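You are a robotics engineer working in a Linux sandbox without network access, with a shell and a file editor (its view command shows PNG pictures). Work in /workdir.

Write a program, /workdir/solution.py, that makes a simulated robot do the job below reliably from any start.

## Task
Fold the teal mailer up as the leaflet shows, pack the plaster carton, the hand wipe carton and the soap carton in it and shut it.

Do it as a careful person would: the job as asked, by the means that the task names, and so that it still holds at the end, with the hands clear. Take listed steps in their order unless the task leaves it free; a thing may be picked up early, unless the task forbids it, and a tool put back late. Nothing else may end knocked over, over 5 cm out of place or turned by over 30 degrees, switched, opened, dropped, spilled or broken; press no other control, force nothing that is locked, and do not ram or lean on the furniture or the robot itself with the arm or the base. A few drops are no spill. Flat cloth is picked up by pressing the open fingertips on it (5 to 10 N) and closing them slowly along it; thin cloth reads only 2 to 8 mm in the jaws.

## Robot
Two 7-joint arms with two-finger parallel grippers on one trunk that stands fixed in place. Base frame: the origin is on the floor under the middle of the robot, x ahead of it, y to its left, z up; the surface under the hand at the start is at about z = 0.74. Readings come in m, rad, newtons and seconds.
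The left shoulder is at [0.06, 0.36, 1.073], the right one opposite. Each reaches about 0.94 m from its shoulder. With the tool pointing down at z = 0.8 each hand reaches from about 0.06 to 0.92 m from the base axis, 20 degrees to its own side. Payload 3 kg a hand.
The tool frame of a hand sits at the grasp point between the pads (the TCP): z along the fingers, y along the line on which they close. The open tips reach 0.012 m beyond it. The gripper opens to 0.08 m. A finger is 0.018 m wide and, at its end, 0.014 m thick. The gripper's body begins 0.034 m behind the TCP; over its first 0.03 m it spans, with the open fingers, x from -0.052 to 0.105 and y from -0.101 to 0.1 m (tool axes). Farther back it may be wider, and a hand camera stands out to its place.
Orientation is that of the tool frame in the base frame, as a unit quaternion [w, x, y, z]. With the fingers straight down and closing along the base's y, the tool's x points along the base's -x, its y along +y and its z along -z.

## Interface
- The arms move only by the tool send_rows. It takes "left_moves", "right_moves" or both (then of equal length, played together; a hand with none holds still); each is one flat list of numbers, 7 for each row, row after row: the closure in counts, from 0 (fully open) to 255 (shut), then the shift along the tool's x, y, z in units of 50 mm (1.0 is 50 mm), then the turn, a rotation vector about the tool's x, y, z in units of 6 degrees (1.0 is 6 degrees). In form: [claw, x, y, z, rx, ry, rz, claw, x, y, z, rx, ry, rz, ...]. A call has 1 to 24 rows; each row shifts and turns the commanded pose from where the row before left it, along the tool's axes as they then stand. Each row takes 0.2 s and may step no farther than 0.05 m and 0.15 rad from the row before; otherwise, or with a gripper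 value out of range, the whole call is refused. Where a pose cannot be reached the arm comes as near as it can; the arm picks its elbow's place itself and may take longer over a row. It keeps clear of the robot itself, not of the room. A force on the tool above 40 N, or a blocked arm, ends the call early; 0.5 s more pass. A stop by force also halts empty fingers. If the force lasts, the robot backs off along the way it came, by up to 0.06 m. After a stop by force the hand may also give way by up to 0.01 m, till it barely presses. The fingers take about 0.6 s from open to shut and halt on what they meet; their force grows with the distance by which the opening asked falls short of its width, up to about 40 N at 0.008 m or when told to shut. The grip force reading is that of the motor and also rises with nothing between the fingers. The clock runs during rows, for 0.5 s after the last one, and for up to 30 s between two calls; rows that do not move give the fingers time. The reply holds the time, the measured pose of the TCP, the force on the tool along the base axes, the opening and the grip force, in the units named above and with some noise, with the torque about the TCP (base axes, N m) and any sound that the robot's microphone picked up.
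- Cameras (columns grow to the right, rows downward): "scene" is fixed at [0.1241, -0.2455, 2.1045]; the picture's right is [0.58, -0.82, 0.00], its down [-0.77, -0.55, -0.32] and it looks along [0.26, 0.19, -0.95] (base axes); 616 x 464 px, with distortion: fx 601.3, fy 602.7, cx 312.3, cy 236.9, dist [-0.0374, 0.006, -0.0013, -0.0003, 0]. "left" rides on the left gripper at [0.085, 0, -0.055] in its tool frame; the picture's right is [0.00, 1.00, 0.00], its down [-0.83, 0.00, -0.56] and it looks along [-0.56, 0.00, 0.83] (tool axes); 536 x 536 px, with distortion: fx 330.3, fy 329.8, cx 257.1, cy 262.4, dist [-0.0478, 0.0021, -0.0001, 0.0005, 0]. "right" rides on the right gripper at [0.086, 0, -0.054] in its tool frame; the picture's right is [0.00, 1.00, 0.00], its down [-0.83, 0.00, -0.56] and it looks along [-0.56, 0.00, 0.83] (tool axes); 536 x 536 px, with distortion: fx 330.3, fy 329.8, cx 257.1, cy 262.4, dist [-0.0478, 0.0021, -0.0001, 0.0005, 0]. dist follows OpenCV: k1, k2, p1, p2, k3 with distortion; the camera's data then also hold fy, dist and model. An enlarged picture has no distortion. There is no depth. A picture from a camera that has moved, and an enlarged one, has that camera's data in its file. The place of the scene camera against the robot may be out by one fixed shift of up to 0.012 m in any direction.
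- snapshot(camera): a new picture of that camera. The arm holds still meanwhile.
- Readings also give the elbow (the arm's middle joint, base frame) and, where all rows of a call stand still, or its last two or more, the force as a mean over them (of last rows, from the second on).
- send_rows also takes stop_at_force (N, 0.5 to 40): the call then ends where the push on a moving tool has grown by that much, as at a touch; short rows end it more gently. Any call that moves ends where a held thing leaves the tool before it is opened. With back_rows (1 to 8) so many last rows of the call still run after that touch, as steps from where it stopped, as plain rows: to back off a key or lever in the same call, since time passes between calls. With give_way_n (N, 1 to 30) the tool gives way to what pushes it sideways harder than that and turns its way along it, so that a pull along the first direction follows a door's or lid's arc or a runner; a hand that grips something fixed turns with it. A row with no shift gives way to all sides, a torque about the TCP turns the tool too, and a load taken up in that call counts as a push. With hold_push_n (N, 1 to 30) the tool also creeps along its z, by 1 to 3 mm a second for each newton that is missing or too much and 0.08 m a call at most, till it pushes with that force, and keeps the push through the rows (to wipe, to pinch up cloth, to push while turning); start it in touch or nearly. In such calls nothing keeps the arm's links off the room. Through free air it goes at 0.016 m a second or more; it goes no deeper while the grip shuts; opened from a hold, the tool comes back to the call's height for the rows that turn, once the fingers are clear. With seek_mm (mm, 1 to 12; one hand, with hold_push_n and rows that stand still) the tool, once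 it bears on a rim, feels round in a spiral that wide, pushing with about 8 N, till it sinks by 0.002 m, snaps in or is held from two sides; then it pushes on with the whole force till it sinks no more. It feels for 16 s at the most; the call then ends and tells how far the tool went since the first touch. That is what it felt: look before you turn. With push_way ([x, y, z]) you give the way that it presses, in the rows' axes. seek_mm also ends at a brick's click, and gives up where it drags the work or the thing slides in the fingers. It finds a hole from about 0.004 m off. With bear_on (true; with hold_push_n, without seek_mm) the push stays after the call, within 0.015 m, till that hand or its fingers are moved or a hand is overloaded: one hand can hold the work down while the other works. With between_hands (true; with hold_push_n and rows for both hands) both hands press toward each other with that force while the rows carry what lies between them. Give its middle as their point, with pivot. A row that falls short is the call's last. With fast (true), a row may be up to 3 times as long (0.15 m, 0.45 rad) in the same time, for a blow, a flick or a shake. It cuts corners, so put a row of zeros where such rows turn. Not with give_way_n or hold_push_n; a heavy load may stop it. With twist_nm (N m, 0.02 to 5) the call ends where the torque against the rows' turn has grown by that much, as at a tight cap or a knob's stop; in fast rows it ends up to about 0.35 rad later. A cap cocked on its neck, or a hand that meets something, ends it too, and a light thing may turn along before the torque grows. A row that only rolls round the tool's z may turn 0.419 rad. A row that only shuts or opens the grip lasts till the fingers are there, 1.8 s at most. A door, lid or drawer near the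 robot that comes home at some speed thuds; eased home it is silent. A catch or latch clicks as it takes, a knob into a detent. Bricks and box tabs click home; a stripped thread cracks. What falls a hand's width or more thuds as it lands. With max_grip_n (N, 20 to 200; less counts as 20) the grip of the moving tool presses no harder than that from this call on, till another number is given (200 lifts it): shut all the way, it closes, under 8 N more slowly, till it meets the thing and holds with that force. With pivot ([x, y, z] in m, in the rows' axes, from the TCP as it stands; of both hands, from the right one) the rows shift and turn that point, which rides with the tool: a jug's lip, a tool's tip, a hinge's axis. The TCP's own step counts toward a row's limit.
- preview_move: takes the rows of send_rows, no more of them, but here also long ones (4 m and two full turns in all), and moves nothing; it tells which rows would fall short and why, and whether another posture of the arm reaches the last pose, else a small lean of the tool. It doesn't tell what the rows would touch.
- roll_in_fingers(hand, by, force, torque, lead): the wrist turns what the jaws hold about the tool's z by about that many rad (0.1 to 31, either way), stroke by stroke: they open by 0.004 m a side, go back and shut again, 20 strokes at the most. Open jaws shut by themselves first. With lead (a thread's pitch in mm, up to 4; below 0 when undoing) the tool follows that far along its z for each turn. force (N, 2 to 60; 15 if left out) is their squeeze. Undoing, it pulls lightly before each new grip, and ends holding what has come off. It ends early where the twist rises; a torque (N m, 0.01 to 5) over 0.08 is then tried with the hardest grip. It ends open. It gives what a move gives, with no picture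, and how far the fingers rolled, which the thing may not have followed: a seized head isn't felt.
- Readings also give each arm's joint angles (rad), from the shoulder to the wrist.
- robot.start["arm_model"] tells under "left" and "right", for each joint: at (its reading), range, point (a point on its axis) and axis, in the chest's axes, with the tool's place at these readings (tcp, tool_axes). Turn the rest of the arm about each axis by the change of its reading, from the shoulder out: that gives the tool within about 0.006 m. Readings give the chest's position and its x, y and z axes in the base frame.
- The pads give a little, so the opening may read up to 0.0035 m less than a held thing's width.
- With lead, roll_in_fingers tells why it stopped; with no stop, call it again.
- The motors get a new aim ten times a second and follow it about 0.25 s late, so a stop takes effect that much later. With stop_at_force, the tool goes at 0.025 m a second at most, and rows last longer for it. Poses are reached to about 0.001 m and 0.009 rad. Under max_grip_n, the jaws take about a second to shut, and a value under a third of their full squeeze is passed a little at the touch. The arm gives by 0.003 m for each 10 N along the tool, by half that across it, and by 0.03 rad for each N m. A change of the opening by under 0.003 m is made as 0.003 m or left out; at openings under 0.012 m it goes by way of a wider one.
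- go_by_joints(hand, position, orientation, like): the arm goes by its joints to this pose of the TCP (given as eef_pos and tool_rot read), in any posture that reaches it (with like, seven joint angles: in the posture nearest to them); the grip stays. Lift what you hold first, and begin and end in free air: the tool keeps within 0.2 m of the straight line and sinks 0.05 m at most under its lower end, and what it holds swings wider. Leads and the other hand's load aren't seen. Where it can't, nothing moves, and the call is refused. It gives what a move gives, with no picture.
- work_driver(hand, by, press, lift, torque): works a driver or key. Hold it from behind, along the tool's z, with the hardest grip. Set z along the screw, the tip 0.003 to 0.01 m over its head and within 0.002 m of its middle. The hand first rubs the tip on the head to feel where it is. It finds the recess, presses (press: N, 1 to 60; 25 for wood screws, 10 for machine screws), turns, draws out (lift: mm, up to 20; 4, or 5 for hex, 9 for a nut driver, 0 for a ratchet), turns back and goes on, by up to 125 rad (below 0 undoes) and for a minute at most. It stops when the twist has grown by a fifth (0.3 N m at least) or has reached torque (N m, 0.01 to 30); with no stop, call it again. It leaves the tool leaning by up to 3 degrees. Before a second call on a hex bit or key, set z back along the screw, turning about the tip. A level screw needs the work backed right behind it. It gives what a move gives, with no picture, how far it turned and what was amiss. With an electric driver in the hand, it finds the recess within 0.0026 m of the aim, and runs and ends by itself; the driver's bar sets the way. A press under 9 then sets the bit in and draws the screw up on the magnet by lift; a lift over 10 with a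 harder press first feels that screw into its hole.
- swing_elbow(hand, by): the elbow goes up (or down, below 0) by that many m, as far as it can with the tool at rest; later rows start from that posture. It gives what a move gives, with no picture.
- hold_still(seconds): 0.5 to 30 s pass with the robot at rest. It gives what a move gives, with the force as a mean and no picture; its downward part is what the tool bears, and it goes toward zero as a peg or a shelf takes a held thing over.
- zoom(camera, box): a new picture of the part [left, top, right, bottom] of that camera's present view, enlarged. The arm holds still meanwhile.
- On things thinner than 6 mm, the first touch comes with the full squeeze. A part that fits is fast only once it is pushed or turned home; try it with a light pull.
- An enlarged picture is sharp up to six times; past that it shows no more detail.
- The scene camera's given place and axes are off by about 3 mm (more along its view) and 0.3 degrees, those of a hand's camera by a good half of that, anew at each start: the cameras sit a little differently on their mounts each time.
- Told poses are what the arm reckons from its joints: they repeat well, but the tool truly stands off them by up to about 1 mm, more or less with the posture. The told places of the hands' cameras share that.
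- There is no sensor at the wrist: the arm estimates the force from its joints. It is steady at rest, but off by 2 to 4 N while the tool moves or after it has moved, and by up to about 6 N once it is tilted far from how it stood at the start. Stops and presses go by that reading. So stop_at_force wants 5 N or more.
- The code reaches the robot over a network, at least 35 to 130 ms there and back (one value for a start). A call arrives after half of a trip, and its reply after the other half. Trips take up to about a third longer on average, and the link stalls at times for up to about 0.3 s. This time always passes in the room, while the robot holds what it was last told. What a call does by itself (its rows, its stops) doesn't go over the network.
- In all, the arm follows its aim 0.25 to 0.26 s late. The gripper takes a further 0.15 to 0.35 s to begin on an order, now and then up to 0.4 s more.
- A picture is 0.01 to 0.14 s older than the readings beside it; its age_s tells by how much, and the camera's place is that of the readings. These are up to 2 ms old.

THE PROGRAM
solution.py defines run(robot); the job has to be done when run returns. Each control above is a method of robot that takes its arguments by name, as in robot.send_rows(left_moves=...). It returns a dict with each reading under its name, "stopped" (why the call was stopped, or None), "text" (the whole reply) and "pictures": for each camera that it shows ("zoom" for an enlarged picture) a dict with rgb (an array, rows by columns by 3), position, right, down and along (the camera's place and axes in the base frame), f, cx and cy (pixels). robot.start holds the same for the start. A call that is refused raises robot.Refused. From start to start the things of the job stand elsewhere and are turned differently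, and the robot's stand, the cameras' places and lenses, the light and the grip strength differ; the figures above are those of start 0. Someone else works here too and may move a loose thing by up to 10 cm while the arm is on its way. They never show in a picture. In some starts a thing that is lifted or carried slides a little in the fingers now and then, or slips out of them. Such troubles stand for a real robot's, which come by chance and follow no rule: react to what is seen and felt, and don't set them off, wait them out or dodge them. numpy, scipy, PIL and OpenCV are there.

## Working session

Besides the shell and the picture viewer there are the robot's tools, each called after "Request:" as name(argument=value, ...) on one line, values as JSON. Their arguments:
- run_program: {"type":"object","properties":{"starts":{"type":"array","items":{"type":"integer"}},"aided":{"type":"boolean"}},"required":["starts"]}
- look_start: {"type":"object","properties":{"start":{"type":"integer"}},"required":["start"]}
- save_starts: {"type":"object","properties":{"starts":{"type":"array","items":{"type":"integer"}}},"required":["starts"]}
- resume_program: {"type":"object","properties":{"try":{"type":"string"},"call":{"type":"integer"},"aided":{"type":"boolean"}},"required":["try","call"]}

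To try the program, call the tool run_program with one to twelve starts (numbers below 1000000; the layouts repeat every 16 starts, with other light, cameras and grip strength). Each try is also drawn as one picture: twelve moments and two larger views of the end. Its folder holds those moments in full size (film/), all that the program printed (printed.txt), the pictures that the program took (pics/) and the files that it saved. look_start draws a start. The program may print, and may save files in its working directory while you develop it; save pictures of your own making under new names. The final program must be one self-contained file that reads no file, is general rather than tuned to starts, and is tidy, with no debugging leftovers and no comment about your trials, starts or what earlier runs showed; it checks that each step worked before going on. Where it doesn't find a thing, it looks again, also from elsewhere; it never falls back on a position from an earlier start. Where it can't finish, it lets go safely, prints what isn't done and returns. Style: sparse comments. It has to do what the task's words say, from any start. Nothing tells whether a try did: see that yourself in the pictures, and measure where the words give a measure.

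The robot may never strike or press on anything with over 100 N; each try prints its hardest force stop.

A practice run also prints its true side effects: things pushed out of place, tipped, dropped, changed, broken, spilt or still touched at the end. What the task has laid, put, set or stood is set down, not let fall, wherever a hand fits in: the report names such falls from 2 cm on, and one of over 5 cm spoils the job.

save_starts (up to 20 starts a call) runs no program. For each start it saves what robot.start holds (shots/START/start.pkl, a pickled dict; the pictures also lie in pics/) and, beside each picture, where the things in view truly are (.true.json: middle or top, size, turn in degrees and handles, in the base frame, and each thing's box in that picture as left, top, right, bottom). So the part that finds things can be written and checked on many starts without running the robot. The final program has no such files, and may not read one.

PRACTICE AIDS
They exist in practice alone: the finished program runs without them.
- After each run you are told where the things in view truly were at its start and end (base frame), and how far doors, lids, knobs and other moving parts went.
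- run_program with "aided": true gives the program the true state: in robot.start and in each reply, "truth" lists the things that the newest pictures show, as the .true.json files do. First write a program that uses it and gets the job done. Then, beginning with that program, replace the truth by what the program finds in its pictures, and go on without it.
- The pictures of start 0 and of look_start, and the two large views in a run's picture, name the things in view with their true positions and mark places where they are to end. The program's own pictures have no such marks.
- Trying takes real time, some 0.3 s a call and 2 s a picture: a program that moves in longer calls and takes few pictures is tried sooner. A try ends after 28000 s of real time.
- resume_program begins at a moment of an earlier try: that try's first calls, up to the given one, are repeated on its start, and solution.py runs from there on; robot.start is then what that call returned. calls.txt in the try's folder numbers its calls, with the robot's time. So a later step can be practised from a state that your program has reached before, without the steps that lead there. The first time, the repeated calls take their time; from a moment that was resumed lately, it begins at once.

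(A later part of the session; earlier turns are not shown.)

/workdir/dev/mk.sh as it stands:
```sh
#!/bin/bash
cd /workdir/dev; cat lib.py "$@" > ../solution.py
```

View /workdir/tmp/a.png

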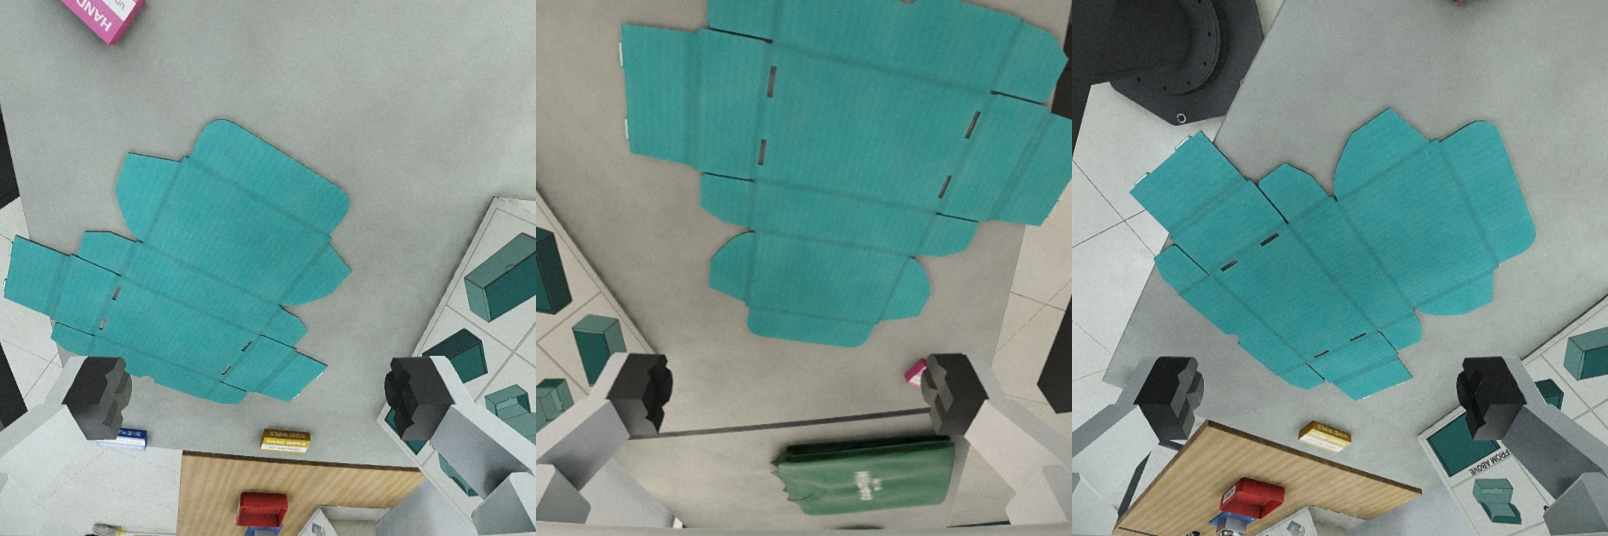

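```bash
cd /workdir && ls && wc -l src/*.py && cat dev/b.sh src/mk.sh && cat src/a_base.py
```

```text
__pycache__
data
dev
pics
runs
shots
solution.py
src
start0
tmp
tools_montage.py
  254 src/a_base.py
  388 src/b_vision.py
  141 src/c_poses.py
  614 src/d_job.py
   21 src/e_run.py
    1 src/r_state.py
   14 src/s1.py
   18 src/x_exp.py
   11 src/x_lid.py
    5 src/x_raw.py
    9 src/x_slip.py
   75 src/z_dev.py
 1551 total
src/mk.sh a_base.py b_vision.py c_poses.py d_job.py e_run.py r_state.py z_dev.py
#!/bin/bash
cd /workdir/src; python3 - "$@" <<'PY'
import sys
open('../solution.py', 'w').write('\n\n'.join(open(f).read().strip('\n') + '\n' for f in sys.argv[1:]))
PY
"""Fold the teal mailer up, pack the three cartons in it and shut it.

Lengths are in mm and angles in degrees; heights count from the table. The mailer's frame has
its origin under the middle of its floor, x along the box and y toward the lid. Side +1 or -1
is the one at +x or -x.
"""
import re

import cv2
import numpy as np
from scipy.optimize import least_squares
from scipy.spatial.transform import Rotation

TABLE = np.array([0.0, 0.0, 740.0])
HANDS = {'left': 1, 'right': -1}
TIP = np.array([9.0, 14.0, 12.3])  # half sizes of the shut fingertips and their reach past the TCP
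TRAVEL = 270.0
GRIP_HEIGHT = 20.0
ELBOW_OUT = [-1.5, 0.8, 1.8, 2.4, -0.9, 1.05, 0.9]


class Snag(Exception):
    """A move did not go as planned; the step may be tried again."""


class GiveUp(Exception):
    """A step cannot be finished."""


def sin(a):
    return np.sin(np.radians(a))


def cos(a):
    return np.cos(np.radians(a))


def wrap(a, period=360):
    return (a + period / 2) % period - period / 2


def rx(a):
    return np.array([[1, 0, 0], [0, cos(a), -sin(a)], [0, sin(a), cos(a)]])


def ry(a):
    return np.array([[cos(a), 0, sin(a)], [0, 1, 0], [-sin(a), 0, cos(a)]])


def rz(a):
    return np.array([[cos(a), -sin(a), 0], [sin(a), cos(a), 0], [0, 0, 1]])


def tool(along, camera):
    """Tool axes with the fingers along one direction and the camera toward another."""
    z = np.array(along, float) / np.linalg.norm(along)
    x = np.array(camera, float) - z * np.dot(camera, z)
    x /= np.linalg.norm(x)
    return np.column_stack([x, np.cross(z, x), z])


def upright(azimuth):
    return tool((0, 0, -1), (cos(azimuth), sin(azimuth), 0))


def raised(pose, by):
    return pose[0] + [0, 0, by], pose[1]


def at_height(pose, z):
    return np.array([pose[0][0], pose[0][1], z]), pose[1]


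def halfway(start, end):
    """The pose between two others. The wrists cannot roll the cameras past straight ahead."""
    low, high = sorted((start[1], end[1]), key=lambda axes: axes[2, 2])
    a, b = (np.degrees(np.arctan2(axes[1, 0] + axes[0, 1], axes[0, 0] - axes[1, 1])) % 360 for axes in (low, high))
    half = Rotation.from_rotvec(Rotation.from_matrix(high.T @ low).as_rotvec() / 2).as_matrix()
    return (start[0] + end[0]) / 2, high @ (rz((b - a) / 2) if abs(b - a) > 140 else half)


class Frame:
    """A place and heading on the table."""

    def __init__(self, x, y, yaw, z=0.0):
        self.origin, self.yaw, self.axes = np.array([x, y, z], float), float(yaw), rz(yaw)

    def point(self, p):
        return self.origin + np.asarray(p, float) @ self.axes.T

    def local(self, p):
        return (np.asarray(p, float) - self.origin) @ self.axes

    def pose(self, p, axes):
        return self.point(p), self.axes @ axes

    def sub(self, x, y, turn=0):
        return Frame(*self.point((x, y, 0))[:2], self.yaw + turn)

    def toward(self, other, part):
        xy = self.origin + part * (other.origin - self.origin)
        return Frame(xy[0], xy[1], self.yaw + part * wrap(other.yaw - self.yaw))


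class Arms:
    """Moves the hands along lists of poses and keeps track of what they were told."""

    def __init__(self, robot):
        self.robot, self.reply, self.clicked = robot, robot.start, False
        self.told = {hand: self.pose(hand) for hand in HANDS}
        self.jaws = {hand: self.opening(hand) for hand in HANDS}

    def pose(self, hand):
        w, x, y, z = self.reply[hand + '_tool_rot']
        return 1000 * np.array(self.reply[hand + '_eef_pos']) - TABLE, Rotation.from_quat([x, y, z, w]).as_matrix()

    def force(self, hand):
        return np.array(self.reply[hand + '_contact_force'])

    def opening(self, hand):
        return 1000 * self.reply[hand + '_opening']

    def call(self, control, **arguments):
        try:
            self.reply = control(**arguments)
        except self.robot.Refused as refusal:
            raise Snag(str(refusal))
        self.clicked |= any('heard' in line and 'click' in line for line in self.reply['text'].splitlines())

    def dwell(self, seconds):
        self.call(self.robot.hold_still, seconds=seconds)

    def rows(self, ways, step):
        """Cut the hands' ways into rows, so that they pass their poses together."""
        ways = {hand: [self.told[hand]] + ([way] if isinstance(way, tuple) else way) for hand, way in ways.items()}
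        rows = {hand: [] for hand in ways}
        for leg in range(1, max(map(len, ways.values()))):
            legs = {}
            for hand, way in ways.items():
                (p, axes), (q, goal) = way[min(leg, len(way)) - 1], way[min(leg, len(way) - 1)]
                legs[hand] = p, axes, q - p, Rotation.from_matrix(axes.T @ goal).as_rotvec()
            n = int(max(max(np.linalg.norm(shift) / step, np.linalg.norm(turn) / 0.14)
                        for _, _, shift, turn in legs.values()) - 1e-6) + 1
            for hand, (p, axes, shift, turn) in legs.items():
                rows[hand] += [(p + shift * k / n, axes @ Rotation.from_rotvec(turn * k / n).as_matrix())
                               for k in range(1, n + 1)]
        return rows

    def send(self, ways, **options):
        for hand, way in ways.items():
            (p, axes), numbers = self.told[hand], []
            for q, goal in way:
                turn = Rotation.from_matrix(axes.T @ goal).as_rotvec(degrees=True)
                numbers += [np.clip(255 * (1 - self.jaws[hand] / 80), 0, 255), *(axes.T @ (q - p) / 50), *(turn / 6)]
                p, axes = q, goal
            options[hand + '_moves'] = [float(n) for n in numbers]
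        self.call(self.robot.send_rows, **options)
        self.told.update({hand: way[-1] for hand, way in ways.items()})
        why = self.reply['stopped']
        short = [hand for hand in ways if hand + ' hand out of reach' in self.reply['text']]
        for hand in HANDS:
            if hand in ways and (short or why) or why and 'limit' in why:
                self.told[hand] = self.pose(hand)
        if short:
            raise Snag('the %s hand fell short' % short[0])
        return why

    def move(self, ways, step=45, jaws=None, wait=0, retries=3, **options):
        """Play a pose or a list of poses for each hand in ways, taking up again after a force stop."""
        ways = self.rows(ways, step)
        for hand, way in ways.items():
            way += way[-1:] * wait
            length = len(way)
            if jaws is not None:
                self.jaws[hand] = jaws[hand] if isinstance(jaws, dict) else jaws
        row = 0
        while row < length:
            idle = {hand: pose for hand, pose in self.told.items() if hand not in ways}
            why = self.send({hand: way[row:row + 24] for hand, way in ways.items()}, **options)
            if not why:
                row += 24
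                continue
            retries -= 1
            stop = re.search(r'row (\d+) \((\w+) hand', why)
            # Card that gives way in the jaws is reported as lost, too.
            still_held = stop and 'left the tool' in why and self.opening(stop.group(2)) > 1.5
            if not (still_held or stop and 'limit' in why and retries >= 0):
                raise Snag(why)
            row = max(0, row + int(stop.group(1)) - (1 if still_held else 3))
            for hand, pose in idle.items():
                if np.linalg.norm(pose[0] - self.told[hand][0]) > 2:
                    self.move({hand: pose}, step=1.5, retries=retries)
            self.move({hand: way[row] for hand, way in ways.items()}, step=3, retries=retries)

    def feel(self, hand, way, step=5):
        """Follow a short way to its end, unless the hand keeps meeting something. Returns whether it got there."""
        return any(not self.send(self.rows({hand: way}, step), stop_at_force=12) for _ in range(3))

    def hop(self, goals, jaws=None):
        """Go up, then set the jaws while going across, then go down."""
        if any(self.told[hand][0][2] < TRAVEL - 1 for hand in goals):
            self.move({hand: at_height(self.told[hand], max(TRAVEL, self.told[hand][0][2])) for hand in goals})
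        for hand in goals:
            if np.linalg.norm(self.told[hand][0] - self.pose(hand)[0]) > 2.5:
                self.told[hand] = self.pose(hand)
        tops = {hand: at_height(goal, max(TRAVEL, goal[0][2])) for hand, goal in goals.items()}
        self.move({hand: [halfway(self.told[hand], top), top, goals[hand]] for hand, top in tops.items()}, jaws=jaws)

    def unfold(self, hand, pose):
        """Reach a pose by the joints, with the elbow out to the side."""
        x, y, z, w = Rotation.from_matrix(pose[1]).as_quat().tolist()
        self.call(self.robot.go_by_joints, hand=hand, position=((pose[0] + TABLE) / 1000).tolist(),
                  orientation=[w, x, y, z], like=ELBOW_OUT)
        self.told[hand] = self.pose(hand) if self.reply['stopped'] else pose

    def elbow(self, hand):
        """How far the elbow stands out to its side and up, from the line between shoulder and wrist."""
        p, axes = self.pose(hand)
        shoulder = np.array([60, 360 * HANDS[hand], 1073]) - TABLE
        up, across, _ = tool(p - 207 * axes[:, 2] - shoulder, (0, 0, 1)).T
        elbow = 1000 * np.array(self.reply[hand + '_elbow']) - TABLE - shoulder
        return -HANDS[hand] * elbow @ across, elbow @ up, up[2]

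    def elbows_out(self):
        """The forearms meet when the elbows stand straight up or inward."""
        for hand in HANDS:
            out, up, upright_part = self.elbow(hand)
            if out < 0.15 * up:
                pose = self.told[hand]
                top = at_height(pose, max(TRAVEL + 30, pose[0][2]))
                self.move({hand: top})
                self.unfold(hand, top)
                self.move({hand: pose})
            elif out < 0.73 * up:
                sink = upright_part * (up - np.hypot(out, up) * cos(50))
                self.call(self.robot.swing_elbow, hand=hand, by=-float(sink) / 1000)

    def let_go(self):
        """Set down what is carried, open the jaws, draw each hand back along its fingers and lift it."""
        for hand in sorted(HANDS, key=self.opening, reverse=True):
            if self.told[hand][0][2] > TRAVEL - 20:
                continue
            try:
                self.dwell(1)
                width = self.opening(hand)
                if width > 35 and self.jaws[hand] == 0:
                    self.feel(hand, at_height(self.told[hand], GRIP_HEIGHT), 10)
                if width > 1.5:
                    self.move({hand: self.told[hand]}, jaws=min(80, width + 12) if width > 35 else 80, wait=3)
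                p, axes = self.told[hand]
                back = p - 110 * axes[:, 2], axes
                self.move({hand: [back, at_height(back, max(TRAVEL, back[0][2]))]}, step=15)
            except Snag as snag:
                print('while letting go:', snag)
```

```bash
cd /workdir && cat src/b_vision.py
```

```text
# name: (length, width, hue)
CARTONS = {'plaster carton': (90, 46, 221), 'hand wipe carton': (85, 48, 44), 'soap carton': (72, 44, 324)}
CARTON_HEIGHT = 17
SIDES = (1, -1)


def cut_pattern():
    """name: (parent, a point of the crease on one of the axes, outline in the flat blank)."""
    def mirror(half):
        return half + [(-x, y) for x, y in half[::-1]]

    tuck_corner = [(65.3 + 20 * cos(a), 264 + 20 * sin(a)) for a in (0, 30, 60, 90)]
    thumb_notch = [(10.5, -117.3), (7.5, -110), (1, -107)]
    panels = {'floor': (None, None, mirror([(100.7, -59), (100.7, 59)])),
              'front': ('floor', (0, -59), mirror([(97.3, -59), (97.3, -117.3)] + thumb_notch)),
              'back': ('floor', (0, 59), mirror([(97.3, 59), (97.3, 117)])),
              'lid': ('back', (0, 117), mirror([(89.5, 117), (89.5, 231.6)])),
              'tuck': ('lid', (0, 231.6), mirror([(85.3, 231.6)] + tuck_corner))}
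    ear = [(97.3, 63), (149, 63), (153, 67), (153, 99.6), (128, 113.4), (97.3, 116)]
    wing = [(89.5, 120.5), (100.5, 123), (113, 132), (127, 148.5), (139, 168), (139, 208.4), (89.5, 226)]
    for s in SIDES:
        for name, parent, outline in (
                ('front ear', 'front', [(x, -y) for x, y in ear]), ('back ear', 'back', ear), ('wing', 'lid', wing),
                ('outer', 'floor', [(100.7, -60.4), (158.7, -60.4), (158.7, 60.4), (100.7, 60.4)]),
                ('top', ('outer', s), [(158.7, -57), (165.6, -56.6), (165.6, 56.6), (158.7, 57)]),
                ('inner', ('top', s), [(165.6, -56.6), (222.8, -53.5), (222.8, 53.5), (165.6, 56.6)])):
            panels[name, s] = parent, (s * outline[0][0], 0), [(s * x, y) for x, y in outline]
    return panels


class Pattern:
    """The flat blank as a map of its panels and as short pieces of their rims."""

    def __init__(self):
        self.panels = cut_pattern()
        self.names = list(self.panels)
        self.map, rims = np.full((1300, 1300), -1, np.int16), []
        for index, (_, _, outline) in enumerate(self.panels.values()):
            outline = np.array([(x, y, 0.0) for x, y in outline])
            cv2.fillPoly(self.map, [np.int32(16 * (2 * outline[:, :2] + 650))], index, shift=4)
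            turn = np.sign(cv2.contourArea(np.float32(outline[:, :2]), oriented=True))
            for a, b in zip(outline, np.roll(outline, -1, axis=0)):
                length = np.linalg.norm(b - a)
                n, out = int(length / 7) + 1, np.cross(b - a, (0, 0, turn)) / length
                rims += [(index, *(a + (b - a) * (k + 0.5) / n), *((b - a) / n / 2), *out) for k in range(n)]
        rims = np.array(rims)
        self.owner, self.point, self.half, self.out = rims[:, 0].astype(int), rims[:, 1:4], rims[:, 4:7], rims[:, 7:]
        self.cut = self.panel_at(self.point + 0.9 * self.out) < 0
        self.slit = self.cut & (self.panel_at(self.point + 4.5 * self.out) >= 0)
        self.ends = np.flatnonzero(np.diff(self.owner)) + 1

    def panel_at(self, points):
        column, row = np.moveaxis(np.clip(2 * points[..., :2] + 650.5, 0, 1299).astype(int), -1, 0)
        return self.map[row, column]


PATTERN = Pattern()
CREASES = [name for name in PATTERN.names[1:] if name[0] != 'top']
RANGES = {name: {'lid': (-45, 105), 'inner': (-20, 186), 'front ear': (-100, 105)}.get(
    name if isinstance(name, str) else name[0], (-20, 105)) for name in CREASES}
FACE = np.array([0, 0, 1.5])


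class Mailer:
    """Where the mailer lies and how far each crease is folded; an inner wall's angle includes its wall top's."""

    def __init__(self, frame, fold=None):
        self.frame, self.fold = frame, dict(fold or dict.fromkeys(CREASES, 0.0))

    def changed(self, shift=(0, 0, 0), turns=()):
        x, y, _ = self.frame.origin
        return Mailer(Frame(x + shift[0], y + shift[1], self.frame.yaw + shift[2]),
                      {name: angle + dict(turns).get(name, 0) for name, angle in self.fold.items()})

    def locked(self, side):
        return self.fold['outer', side] > 80 and self.fold['inner', side] > 160

    def loose(self):
        """The creases that no locked side wall holds."""
        held = [name for s in SIDES if self.locked(s)
                for name in ('front', 'back', ('front ear', s), ('back ear', s), ('inner', s))]
        return [name for name in CREASES if name not in held]

    def placed(self):
        """For each panel, the axes and origin that carry its middle plane from the flat blank into the room."""
        placed, angles = {'floor': (self.frame.axes, self.frame.point(FACE))}, dict(self.fold)
        for s in SIDES:
            angles['top', s] = angles['inner', s] * (0.2 + angles['inner', s] / 600)
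            angles['inner', s] -= angles['top', s]
        for name in PATTERN.names[1:]:
            parent, (x, y), _ = PATTERN.panels[name]
            axes, origin = placed[parent]
            turned = axes @ (rx(np.sign(y) * angles[name]) if y else ry(-np.sign(x) * angles[name]))
            placed[name] = turned, origin + (axes - turned) @ (x, y, 0)
        return [np.array(part) for part in zip(*placed.values())]

    def rims(self):
        return carried(self.placed(), PATTERN.owner, PATTERN.point)

    def possible(self):
        return self.rims()[:, 2].min() > -6 and all(
            RANGES[name][0] < angle < RANGES[name][1] for name, angle in self.fold.items())


def carried(placed, panels, points):
    """Where points of the flat blank are, once its panels are placed."""
    return placed[1][panels] + np.einsum('nij,...nj->...ni', placed[0][panels], points)


def sample(image, pixels):
    if not pixels.size:
        return np.zeros(pixels.shape[:-1] + image.shape[2:])
    flat = np.float32(pixels).reshape(len(pixels), -1, 2)
    return cv2.remap(image, flat, None, cv2.INTER_LINEAR).reshape(pixels.shape[:-1] + image.shape[2:])


class View:
    """A hand camera's picture, taken with the jaws open."""

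    def __init__(self, picture, hand, mount):
        self.hand = hand
        self.told = 1000 * np.array(picture['position']) - TABLE, np.column_stack(
            [picture['right'], picture['down'], picture['along']])
        self.remount(mount)
        self.focus = np.array([picture['f'], picture.get('fy', picture['f'])])
        self.middle, self.dist = np.array([picture['cx'], picture['cy']]), picture.get('dist', np.zeros(5))
        rgb = picture['rgb'].astype(np.float32)
        bright, dim = rgb.max(axis=2), rgb.min(axis=2)
        self.rgb = rgb = rgb * np.float32(0.55 / np.median(rgb[(dim > 0.75 * bright) & (bright > 60)], axis=0))
        self.hsv = cv2.cvtColor(cv2.GaussianBlur(rgb, (0, 0), 0.7), cv2.COLOR_RGB2HSV)
        grid = np.dstack(np.indices(rgb.shape[:2], float)[::-1])
        x, y = np.moveaxis((grid - self.middle) / self.focus, 2, 0)
        fingers = (y > 0.23) & (abs(x) > 0.32) | (y > 0.71)
        self.clear = cv2.erode(np.uint8(~fingers), np.ones((7, 7)), borderValue=0)
        self.teal = cv2.GaussianBlur(np.maximum(rgb[..., 1:].min(axis=2) - rgb[..., 0], 0), (0, 0), 0.7)
        self.tint = self.teal / (self.hsv[..., 2] + 0.02)
        self.blot = self.coloured(187, 16, 0.3) * self.clear
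        # Teal at the back of the table counts for little: the leaflet there has teal drawings.
        weight = np.where(self.ground(grid.reshape(-1, 2))[:, 0] > 820, 0.15, 1).reshape(x.shape)
        self.vote = np.clip((self.tint - 0.27) / 0.1, -1, weight * self.coloured(187, 20, 0)) * self.clear

    def remount(self, mount):
        """Apply the camera's own shift and turn on its mount."""
        place, axes = self.told
        self.place = place + axes @ mount[:3]
        self.axes = axes @ Rotation.from_rotvec(mount[3:], degrees=True).as_matrix()

    def coloured(self, hue, spread, saturation):
        h, s, v = np.moveaxis(self.hsv, 2, 0)
        return np.uint8((abs(wrap(h - hue)) < spread) & (s > saturation) & (v > 0.05))

    def project(self, points):
        local = (points - self.place) @ self.axes
        x, y = np.moveaxis(np.clip(local[..., :2] / np.maximum(local[..., 2:], 1), -2, 2), -1, 0)
        (k1, k2, p1, p2, k3), rr = self.dist, x * x + y * y
        scale = 1 + rr * (k1 + rr * (k2 + rr * k3))
        return self.middle + self.focus * np.stack([x * scale + 2 * p1 * x * y + p2 * (rr + 2 * x * x),
                                                    y * scale + 2 * p2 * x * y + p1 * (rr + 2 * y * y)], axis=-1)

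    def ground(self, pixels, z=0):
        flat = cv2.undistortPoints(((pixels - self.middle) / self.focus)[:, None], np.eye(3), np.array(self.dist))[:, 0]
        rays = np.column_stack([flat, np.ones(len(flat))]) @ self.axes.T
        return self.place + rays * (z - self.place[2]) / np.minimum(rays[:, 2:], -1e-3)


def sketch(placed, view, scale=1):
    """Draw the teal that a view should show. Also returns the rim pieces in sight and their ways to the camera."""
    def pixels(panels, points):
        return np.int32(16 * scale * view.project(carried(placed, panels, points)))

    axes, origins = placed
    drawn = np.zeros(scale * np.array(view.clear.shape), np.uint8)
    for face in pixels(PATTERN.owner, PATTERN.point - PATTERN.half + [[-FACE], [FACE]]):
        for polygon in np.split(face, PATTERN.ends):
            cv2.fillPoly(drawn, [polygon], 1, shift=4)
    eye = np.einsum('pi,pij->pj', view.place - origins, axes)
    sight = eye[PATTERN.owner] - PATTERN.point
    sight /= np.linalg.norm(sight, axis=1, keepdims=True)
    flutes = PATTERN.cut & (np.einsum('ni,ni->n', sight, PATTERN.out) > 0.6 / scale - 0.1)
    asked = np.flatnonzero(flutes | (scale > 1))
    rays = (carried(placed, PATTERN.owner[asked], (PATTERN.point + 0.3 * PATTERN.out)[asked]) - view.place) @ axes
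    part, panel = -eye[:, 2:] / (rays[..., 2] + 1e-9), np.arange(len(axes))[:, None]
    hidden = (PATTERN.panel_at(eye[:, None] + part[..., None] * rays) == panel) & (part > 0) & (part < 1)
    shown = asked[~(hidden & (panel != PATTERN.owner[asked])).any(axis=0)]
    cut = shown[flutes[shown]]
    ends = [PATTERN.point[cut] + along * PATTERN.half[cut] + face * FACE
            for along, face in ((-1, -1), (-1, 1), (1, 1), (1, -1))]
    for quad in pixels(PATTERN.owner[cut], np.array(ends)).swapaxes(0, 1).copy():
        cv2.fillConvexPoly(drawn, quad, 0, shift=4)
    return drawn, shown, sight[shown]


def misfit(mailer, views):
    """The lower, the better the teal that the mailer should show agrees with the views."""
    placed = mailer.placed()
    return -sum(view.vote[sketch(placed, view)[0] > 0].sum() for view in views)


def shuffle(mailer, views, steps):
    """Shift and turn the mailer for as long as it fits better."""
    best = misfit(mailer, views)
    for step in steps:
        while True:
            tries = [mailer.changed(way * step * [1, 1, 0.4]) for way in np.vstack([np.eye(3), -np.eye(3)])]
            costs = [misfit(other, views) for other in tries]
            if min(costs) >= best:
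                break
            best, mailer = min(costs), tries[np.argmin(costs)]
    return mailer


def search(mailer, views):
    """Find the mailer, folded as it is, anywhere in the views."""
    blobs = []
    for view in views:
        count, labels, sizes, _ = cv2.connectedComponentsWithStats(view.blot)
        if count > 1:
            blobs.append(view.ground(1.0 * np.argwhere(labels == 1 + sizes[1:, 4].argmax())[::9, ::-1]))
    if not blobs:
        return mailer
    middle, own = np.median(np.vstack(blobs), axis=0), mailer.frame.local(mailer.rims().mean(axis=0))
    tries = [shuffle(Mailer(Frame(*(middle - rz(yaw) @ own)[:2], yaw), mailer.fold), views, (32, 16))
             for yaw in range(0, 360, 30)]
    return shuffle(min(tries, key=lambda other: misfit(other, views)), views, (8, 4, 2))


def match_edges(mailer, view, reach):
    """Pair each place where the teal should end with the nearest one where it does; weigh how clearly it does."""
    placed = mailer.placed()
    drawn, shown, sight = sketch(placed, view, 3)
    plain = ~PATTERN.slit[shown] | (mailer.rims()[shown, 2] > 8)
    shown, sight = shown[plain], sight[plain]
    bulge = np.cross(sight, PATTERN.half[shown])
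    bulge = np.where(PATTERN.cut[shown, None], FACE, 1.5 * bulge / np.linalg.norm(bulge, axis=1, keepdims=True))
    panels, points = np.tile(PATTERN.owner[shown], 2), np.vstack([PATTERN.point[shown] + way * bulge for way in SIDES])
    pixels, ahead = view.project(carried(placed, panels, [points, points + np.tile(PATTERN.half[shown], (2, 1))]))
    length = np.linalg.norm(ahead - pixels, axis=1) + 1e-9
    normals = (ahead - pixels)[:, ::-1] * [1, -1] / length[:, None]
    inner, outer = (sample(drawn, 3 * pixels + 2 * way * normals).astype(int) for way in (-1, 1))
    keep = (inner != outer) & (sample(view.clear, pixels) > 0)
    pixels, normals = pixels[keep], (normals * (inner - outer)[:, None])[keep]
    offsets = np.arange(-reach - 0.5, reach + 0.6, 0.5)
    profile = sample(view.teal, pixels[:, None] + offsets[:, None] * normals[:, None])
    drop, offsets = np.maximum(profile[:, :-2] - profile[:, 2:], 0), offsets[1:-1]
    peak = offsets[(drop * np.exp(-(offsets / reach) ** 2)).argmax(axis=1)]
    near = drop ** 2 * (abs(offsets - peak[:, None]) <= 1.5) + 1e-12
    found = pixels + normals * (near @ offsets / near.sum(axis=1))[:, None]
    fall = sample(view.tint, found - 2 * normals) - sample(view.tint, found + 1.5 * normals)
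    size, clear = np.minimum(length[keep] / 2.5, 1), np.clip(fall / 0.15 - 0.2, 0, 1)
    return panels[keep], points[keep], found, normals, size, clear


def edge_misses(mailer, views, matches):
    placed = mailer.placed()
    return np.concatenate([size * clear * ((view.project(carried(placed, panels, points)) - found) * normals).sum(1)
                           for view, (panels, points, found, normals, size, clear) in zip(views, matches)])


def agreement(mailer, views):
    """The part of the mailer's edges that the views show where they should be."""
    size, clear = np.hstack([match_edges(mailer, view, 1.5)[4:] for view in views])
    return size @ clear / (size.sum() + 20)


def refine(mailer, views):
    """Adjust the place and the creases a little, so that the edges lie on those that are seen."""
    def unpack(numbers):
        return mailer.changed(numbers[:3], dict(zip(loose, 3 * numbers[3:])))

    def misses(numbers):
        return np.concatenate([edge_misses(unpack(numbers), views, matches), 0.1 * numbers[:3], numbers[3:]])

    loose = mailer.loose()
    numbers = np.zeros(3 + len(loose))
    for reach in (5, 3):
        matches = [match_edges(unpack(numbers), view, reach) for view in views]
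        numbers = least_squares(misses, numbers, loss='soft_l1', f_scale=0.7, max_nfev=5).x
    return unpack(numbers)


def swing(mailer, expected, views):
    """Try each crease at all angles, alone and with the next panel keeping its slope."""
    def cost(other):
        surprise = sum(np.sqrt(abs(other.fold[name] - expected.fold[name]) + 4) for name in CREASES)
        return misfit(other, views) + 8 * surprise

    chains = [('back', 'lid'), ('lid', 'tuck')] + [(('outer', s), ('inner', s)) for s in SIDES]
    for names in [(name,) for name in CREASES] + chains:
        for sweep in (range(-180, 181, 6), (-4, -2, 0, 2, 4)):
            if set(names) <= set(mailer.loose()):
                tries = [mailer.changed(turns=dict(zip(names, (by, -by)))) for by in sweep]
                mailer = min(filter(Mailer.possible, tries), key=cost, default=mailer)
    return mailer


def locate(expected, views):
    """The mailer as the views show it, starting from what is expected; None if nothing fits."""
    fits, near = [], shuffle(expected, views, (16, 8, 4, 2))
    for mailer in [near, expected] + [Mailer(near.frame.sub(0, y), near.fold) for y in (20, -20, 40, -40)]:
        for _ in range(3):
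            before = misfit(mailer, views)
            mailer = refine(shuffle(swing(mailer, expected, views), views, (8, 4, 2)), views)
            if misfit(mailer, views) > before - 150:
                break
        fits.append((agreement(mailer, views), mailer))
        if fits[-1][0] > 0.83 - 0.03 * len(fits):
            break
    score, mailer = max(fits, key=lambda fit: fit[0])
    return mailer if score > 0.7 else None


def calibrate(blank, views):
    """Fit the flat blank's place together with how both cameras sit on their mounts."""
    def unpack(numbers):
        mounts = dict(zip(HANDS, numbers[3:].reshape(2, 6) * [2, 2, 2, 0.2, 0.2, 0.2]))
        for view in views:
            view.remount(mounts[view.hand])
        return blank.changed(numbers[:3]), mounts

    def misses(numbers):
        return np.concatenate([edge_misses(unpack(numbers)[0], views, matches), numbers[3:]])

    numbers = np.zeros(15)
    for reach in (9, 5, 3):
        matches = [match_edges(unpack(numbers)[0], view, reach) for view in views]
        numbers = least_squares(misses, numbers, loss='soft_l1', f_scale=0.5, max_nfev=8).x
    return unpack(numbers)


def carton_patch(name, view, span, z):
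    """The pixels of a carton's colour that lie together, and where they would be at the height z."""
    mask = cv2.morphologyEx(view.coloured(CARTONS[name][2], 15, 0.22), cv2.MORPH_OPEN, np.ones((2, 2), np.uint8))
    pixels = np.argwhere(mask)[:, ::-1] - 0.5
    if len(pixels):
        x, y, _ = view.ground(pixels).T
        pixels = pixels[(x > 230) & (x < 900) & (y > span[0] + 8) & (y < span[1] + 150)]
    if len(pixels) < 60:
        return None
    points = view.ground(pixels, z)
    some = points[::len(points) // 60]
    middle = some[(np.linalg.norm(some[:, None] - some, axis=2) < 45).sum(axis=1).argmax()]
    for _ in range(3):
        keep = np.linalg.norm(points - middle, axis=1) < 72
        middle = points[keep].mean(axis=0)
    return pixels[keep], points[keep]


def find_carton(name, views, span, bottom=0):
    """The place of a carton that lies flat at the height bottom, and how badly it fits the best view."""
    length, width, _ = CARTONS[name]
    corners = np.array([(x * length / 2, y * width / 2, z) for x in SIDES for y in SIDES for z in (0, CARTON_HEIGHT)])
    ways = np.array([(cos(a), sin(a)) for a in range(0, 360, 10)]).T
    best = None, np.inf
    for view in views:
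        patch = carton_patch(name, view, span, bottom + CARTON_HEIGHT)
        if patch is None:
            continue
        (x, y), (a, b), yaw = cv2.minAreaRect(np.float32(patch[1][:, :2]))
        extent, scale = (patch[0] @ ways).max(axis=0), np.linalg.norm(patch[1][0] - view.place) / view.focus[0]

        def misses(numbers):
            return scale * ((view.project(Frame(*numbers, bottom).point(corners)) @ ways).max(axis=0) - extent)

        fit = least_squares(misses, (x, y, yaw + 90 * (a < b)), loss='soft_l1')
        if np.abs(fit.fun).mean() < best[1]:
            best = Frame(*fit.x, bottom), np.abs(fit.fun).mean()
    return best


def overhang(name, view, pose):
    """How far a held carton reaches from the TCP toward the camera; None if it is not there."""
    (p, axes), reach = pose, np.arange(15.0, 75)
    points = np.array([[p + axes @ (x, y, GRIP_HEIGHT) for y in (-12, 0, 12)] for x in reach])
    covered = sample(view.coloured(CARTONS[name][2], 15, 0.22), view.project(points)).all(axis=1)
    return reach[covered].max() if covered.any() else None


def table_end(view, side):
    """How far the bare table reaches along y on one side: to its edge or to the tape."""
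    ys = side * np.arange(120.0, 680, 2)
    pixels = view.project(np.array([[(x, y, 0) for x in range(420, 760, 5)] for y in ys]))
    bare = (sample(view.clear, pixels) > 0) & (sample(cv2.dilate(view.blot, np.ones((9, 9))), pixels) == 0)
    colours = np.log(sample(view.rgb, pixels) + 0.02)
    for k in range(len(ys) - 4):
        both = bare[k] & bare[k + 4]
        if both.sum() > 40 and np.quantile(np.abs(colours[k + 4] - colours[k])[both].max(axis=1), 0.2) > 0.07:
            return ys[k + 3]
    return None
```

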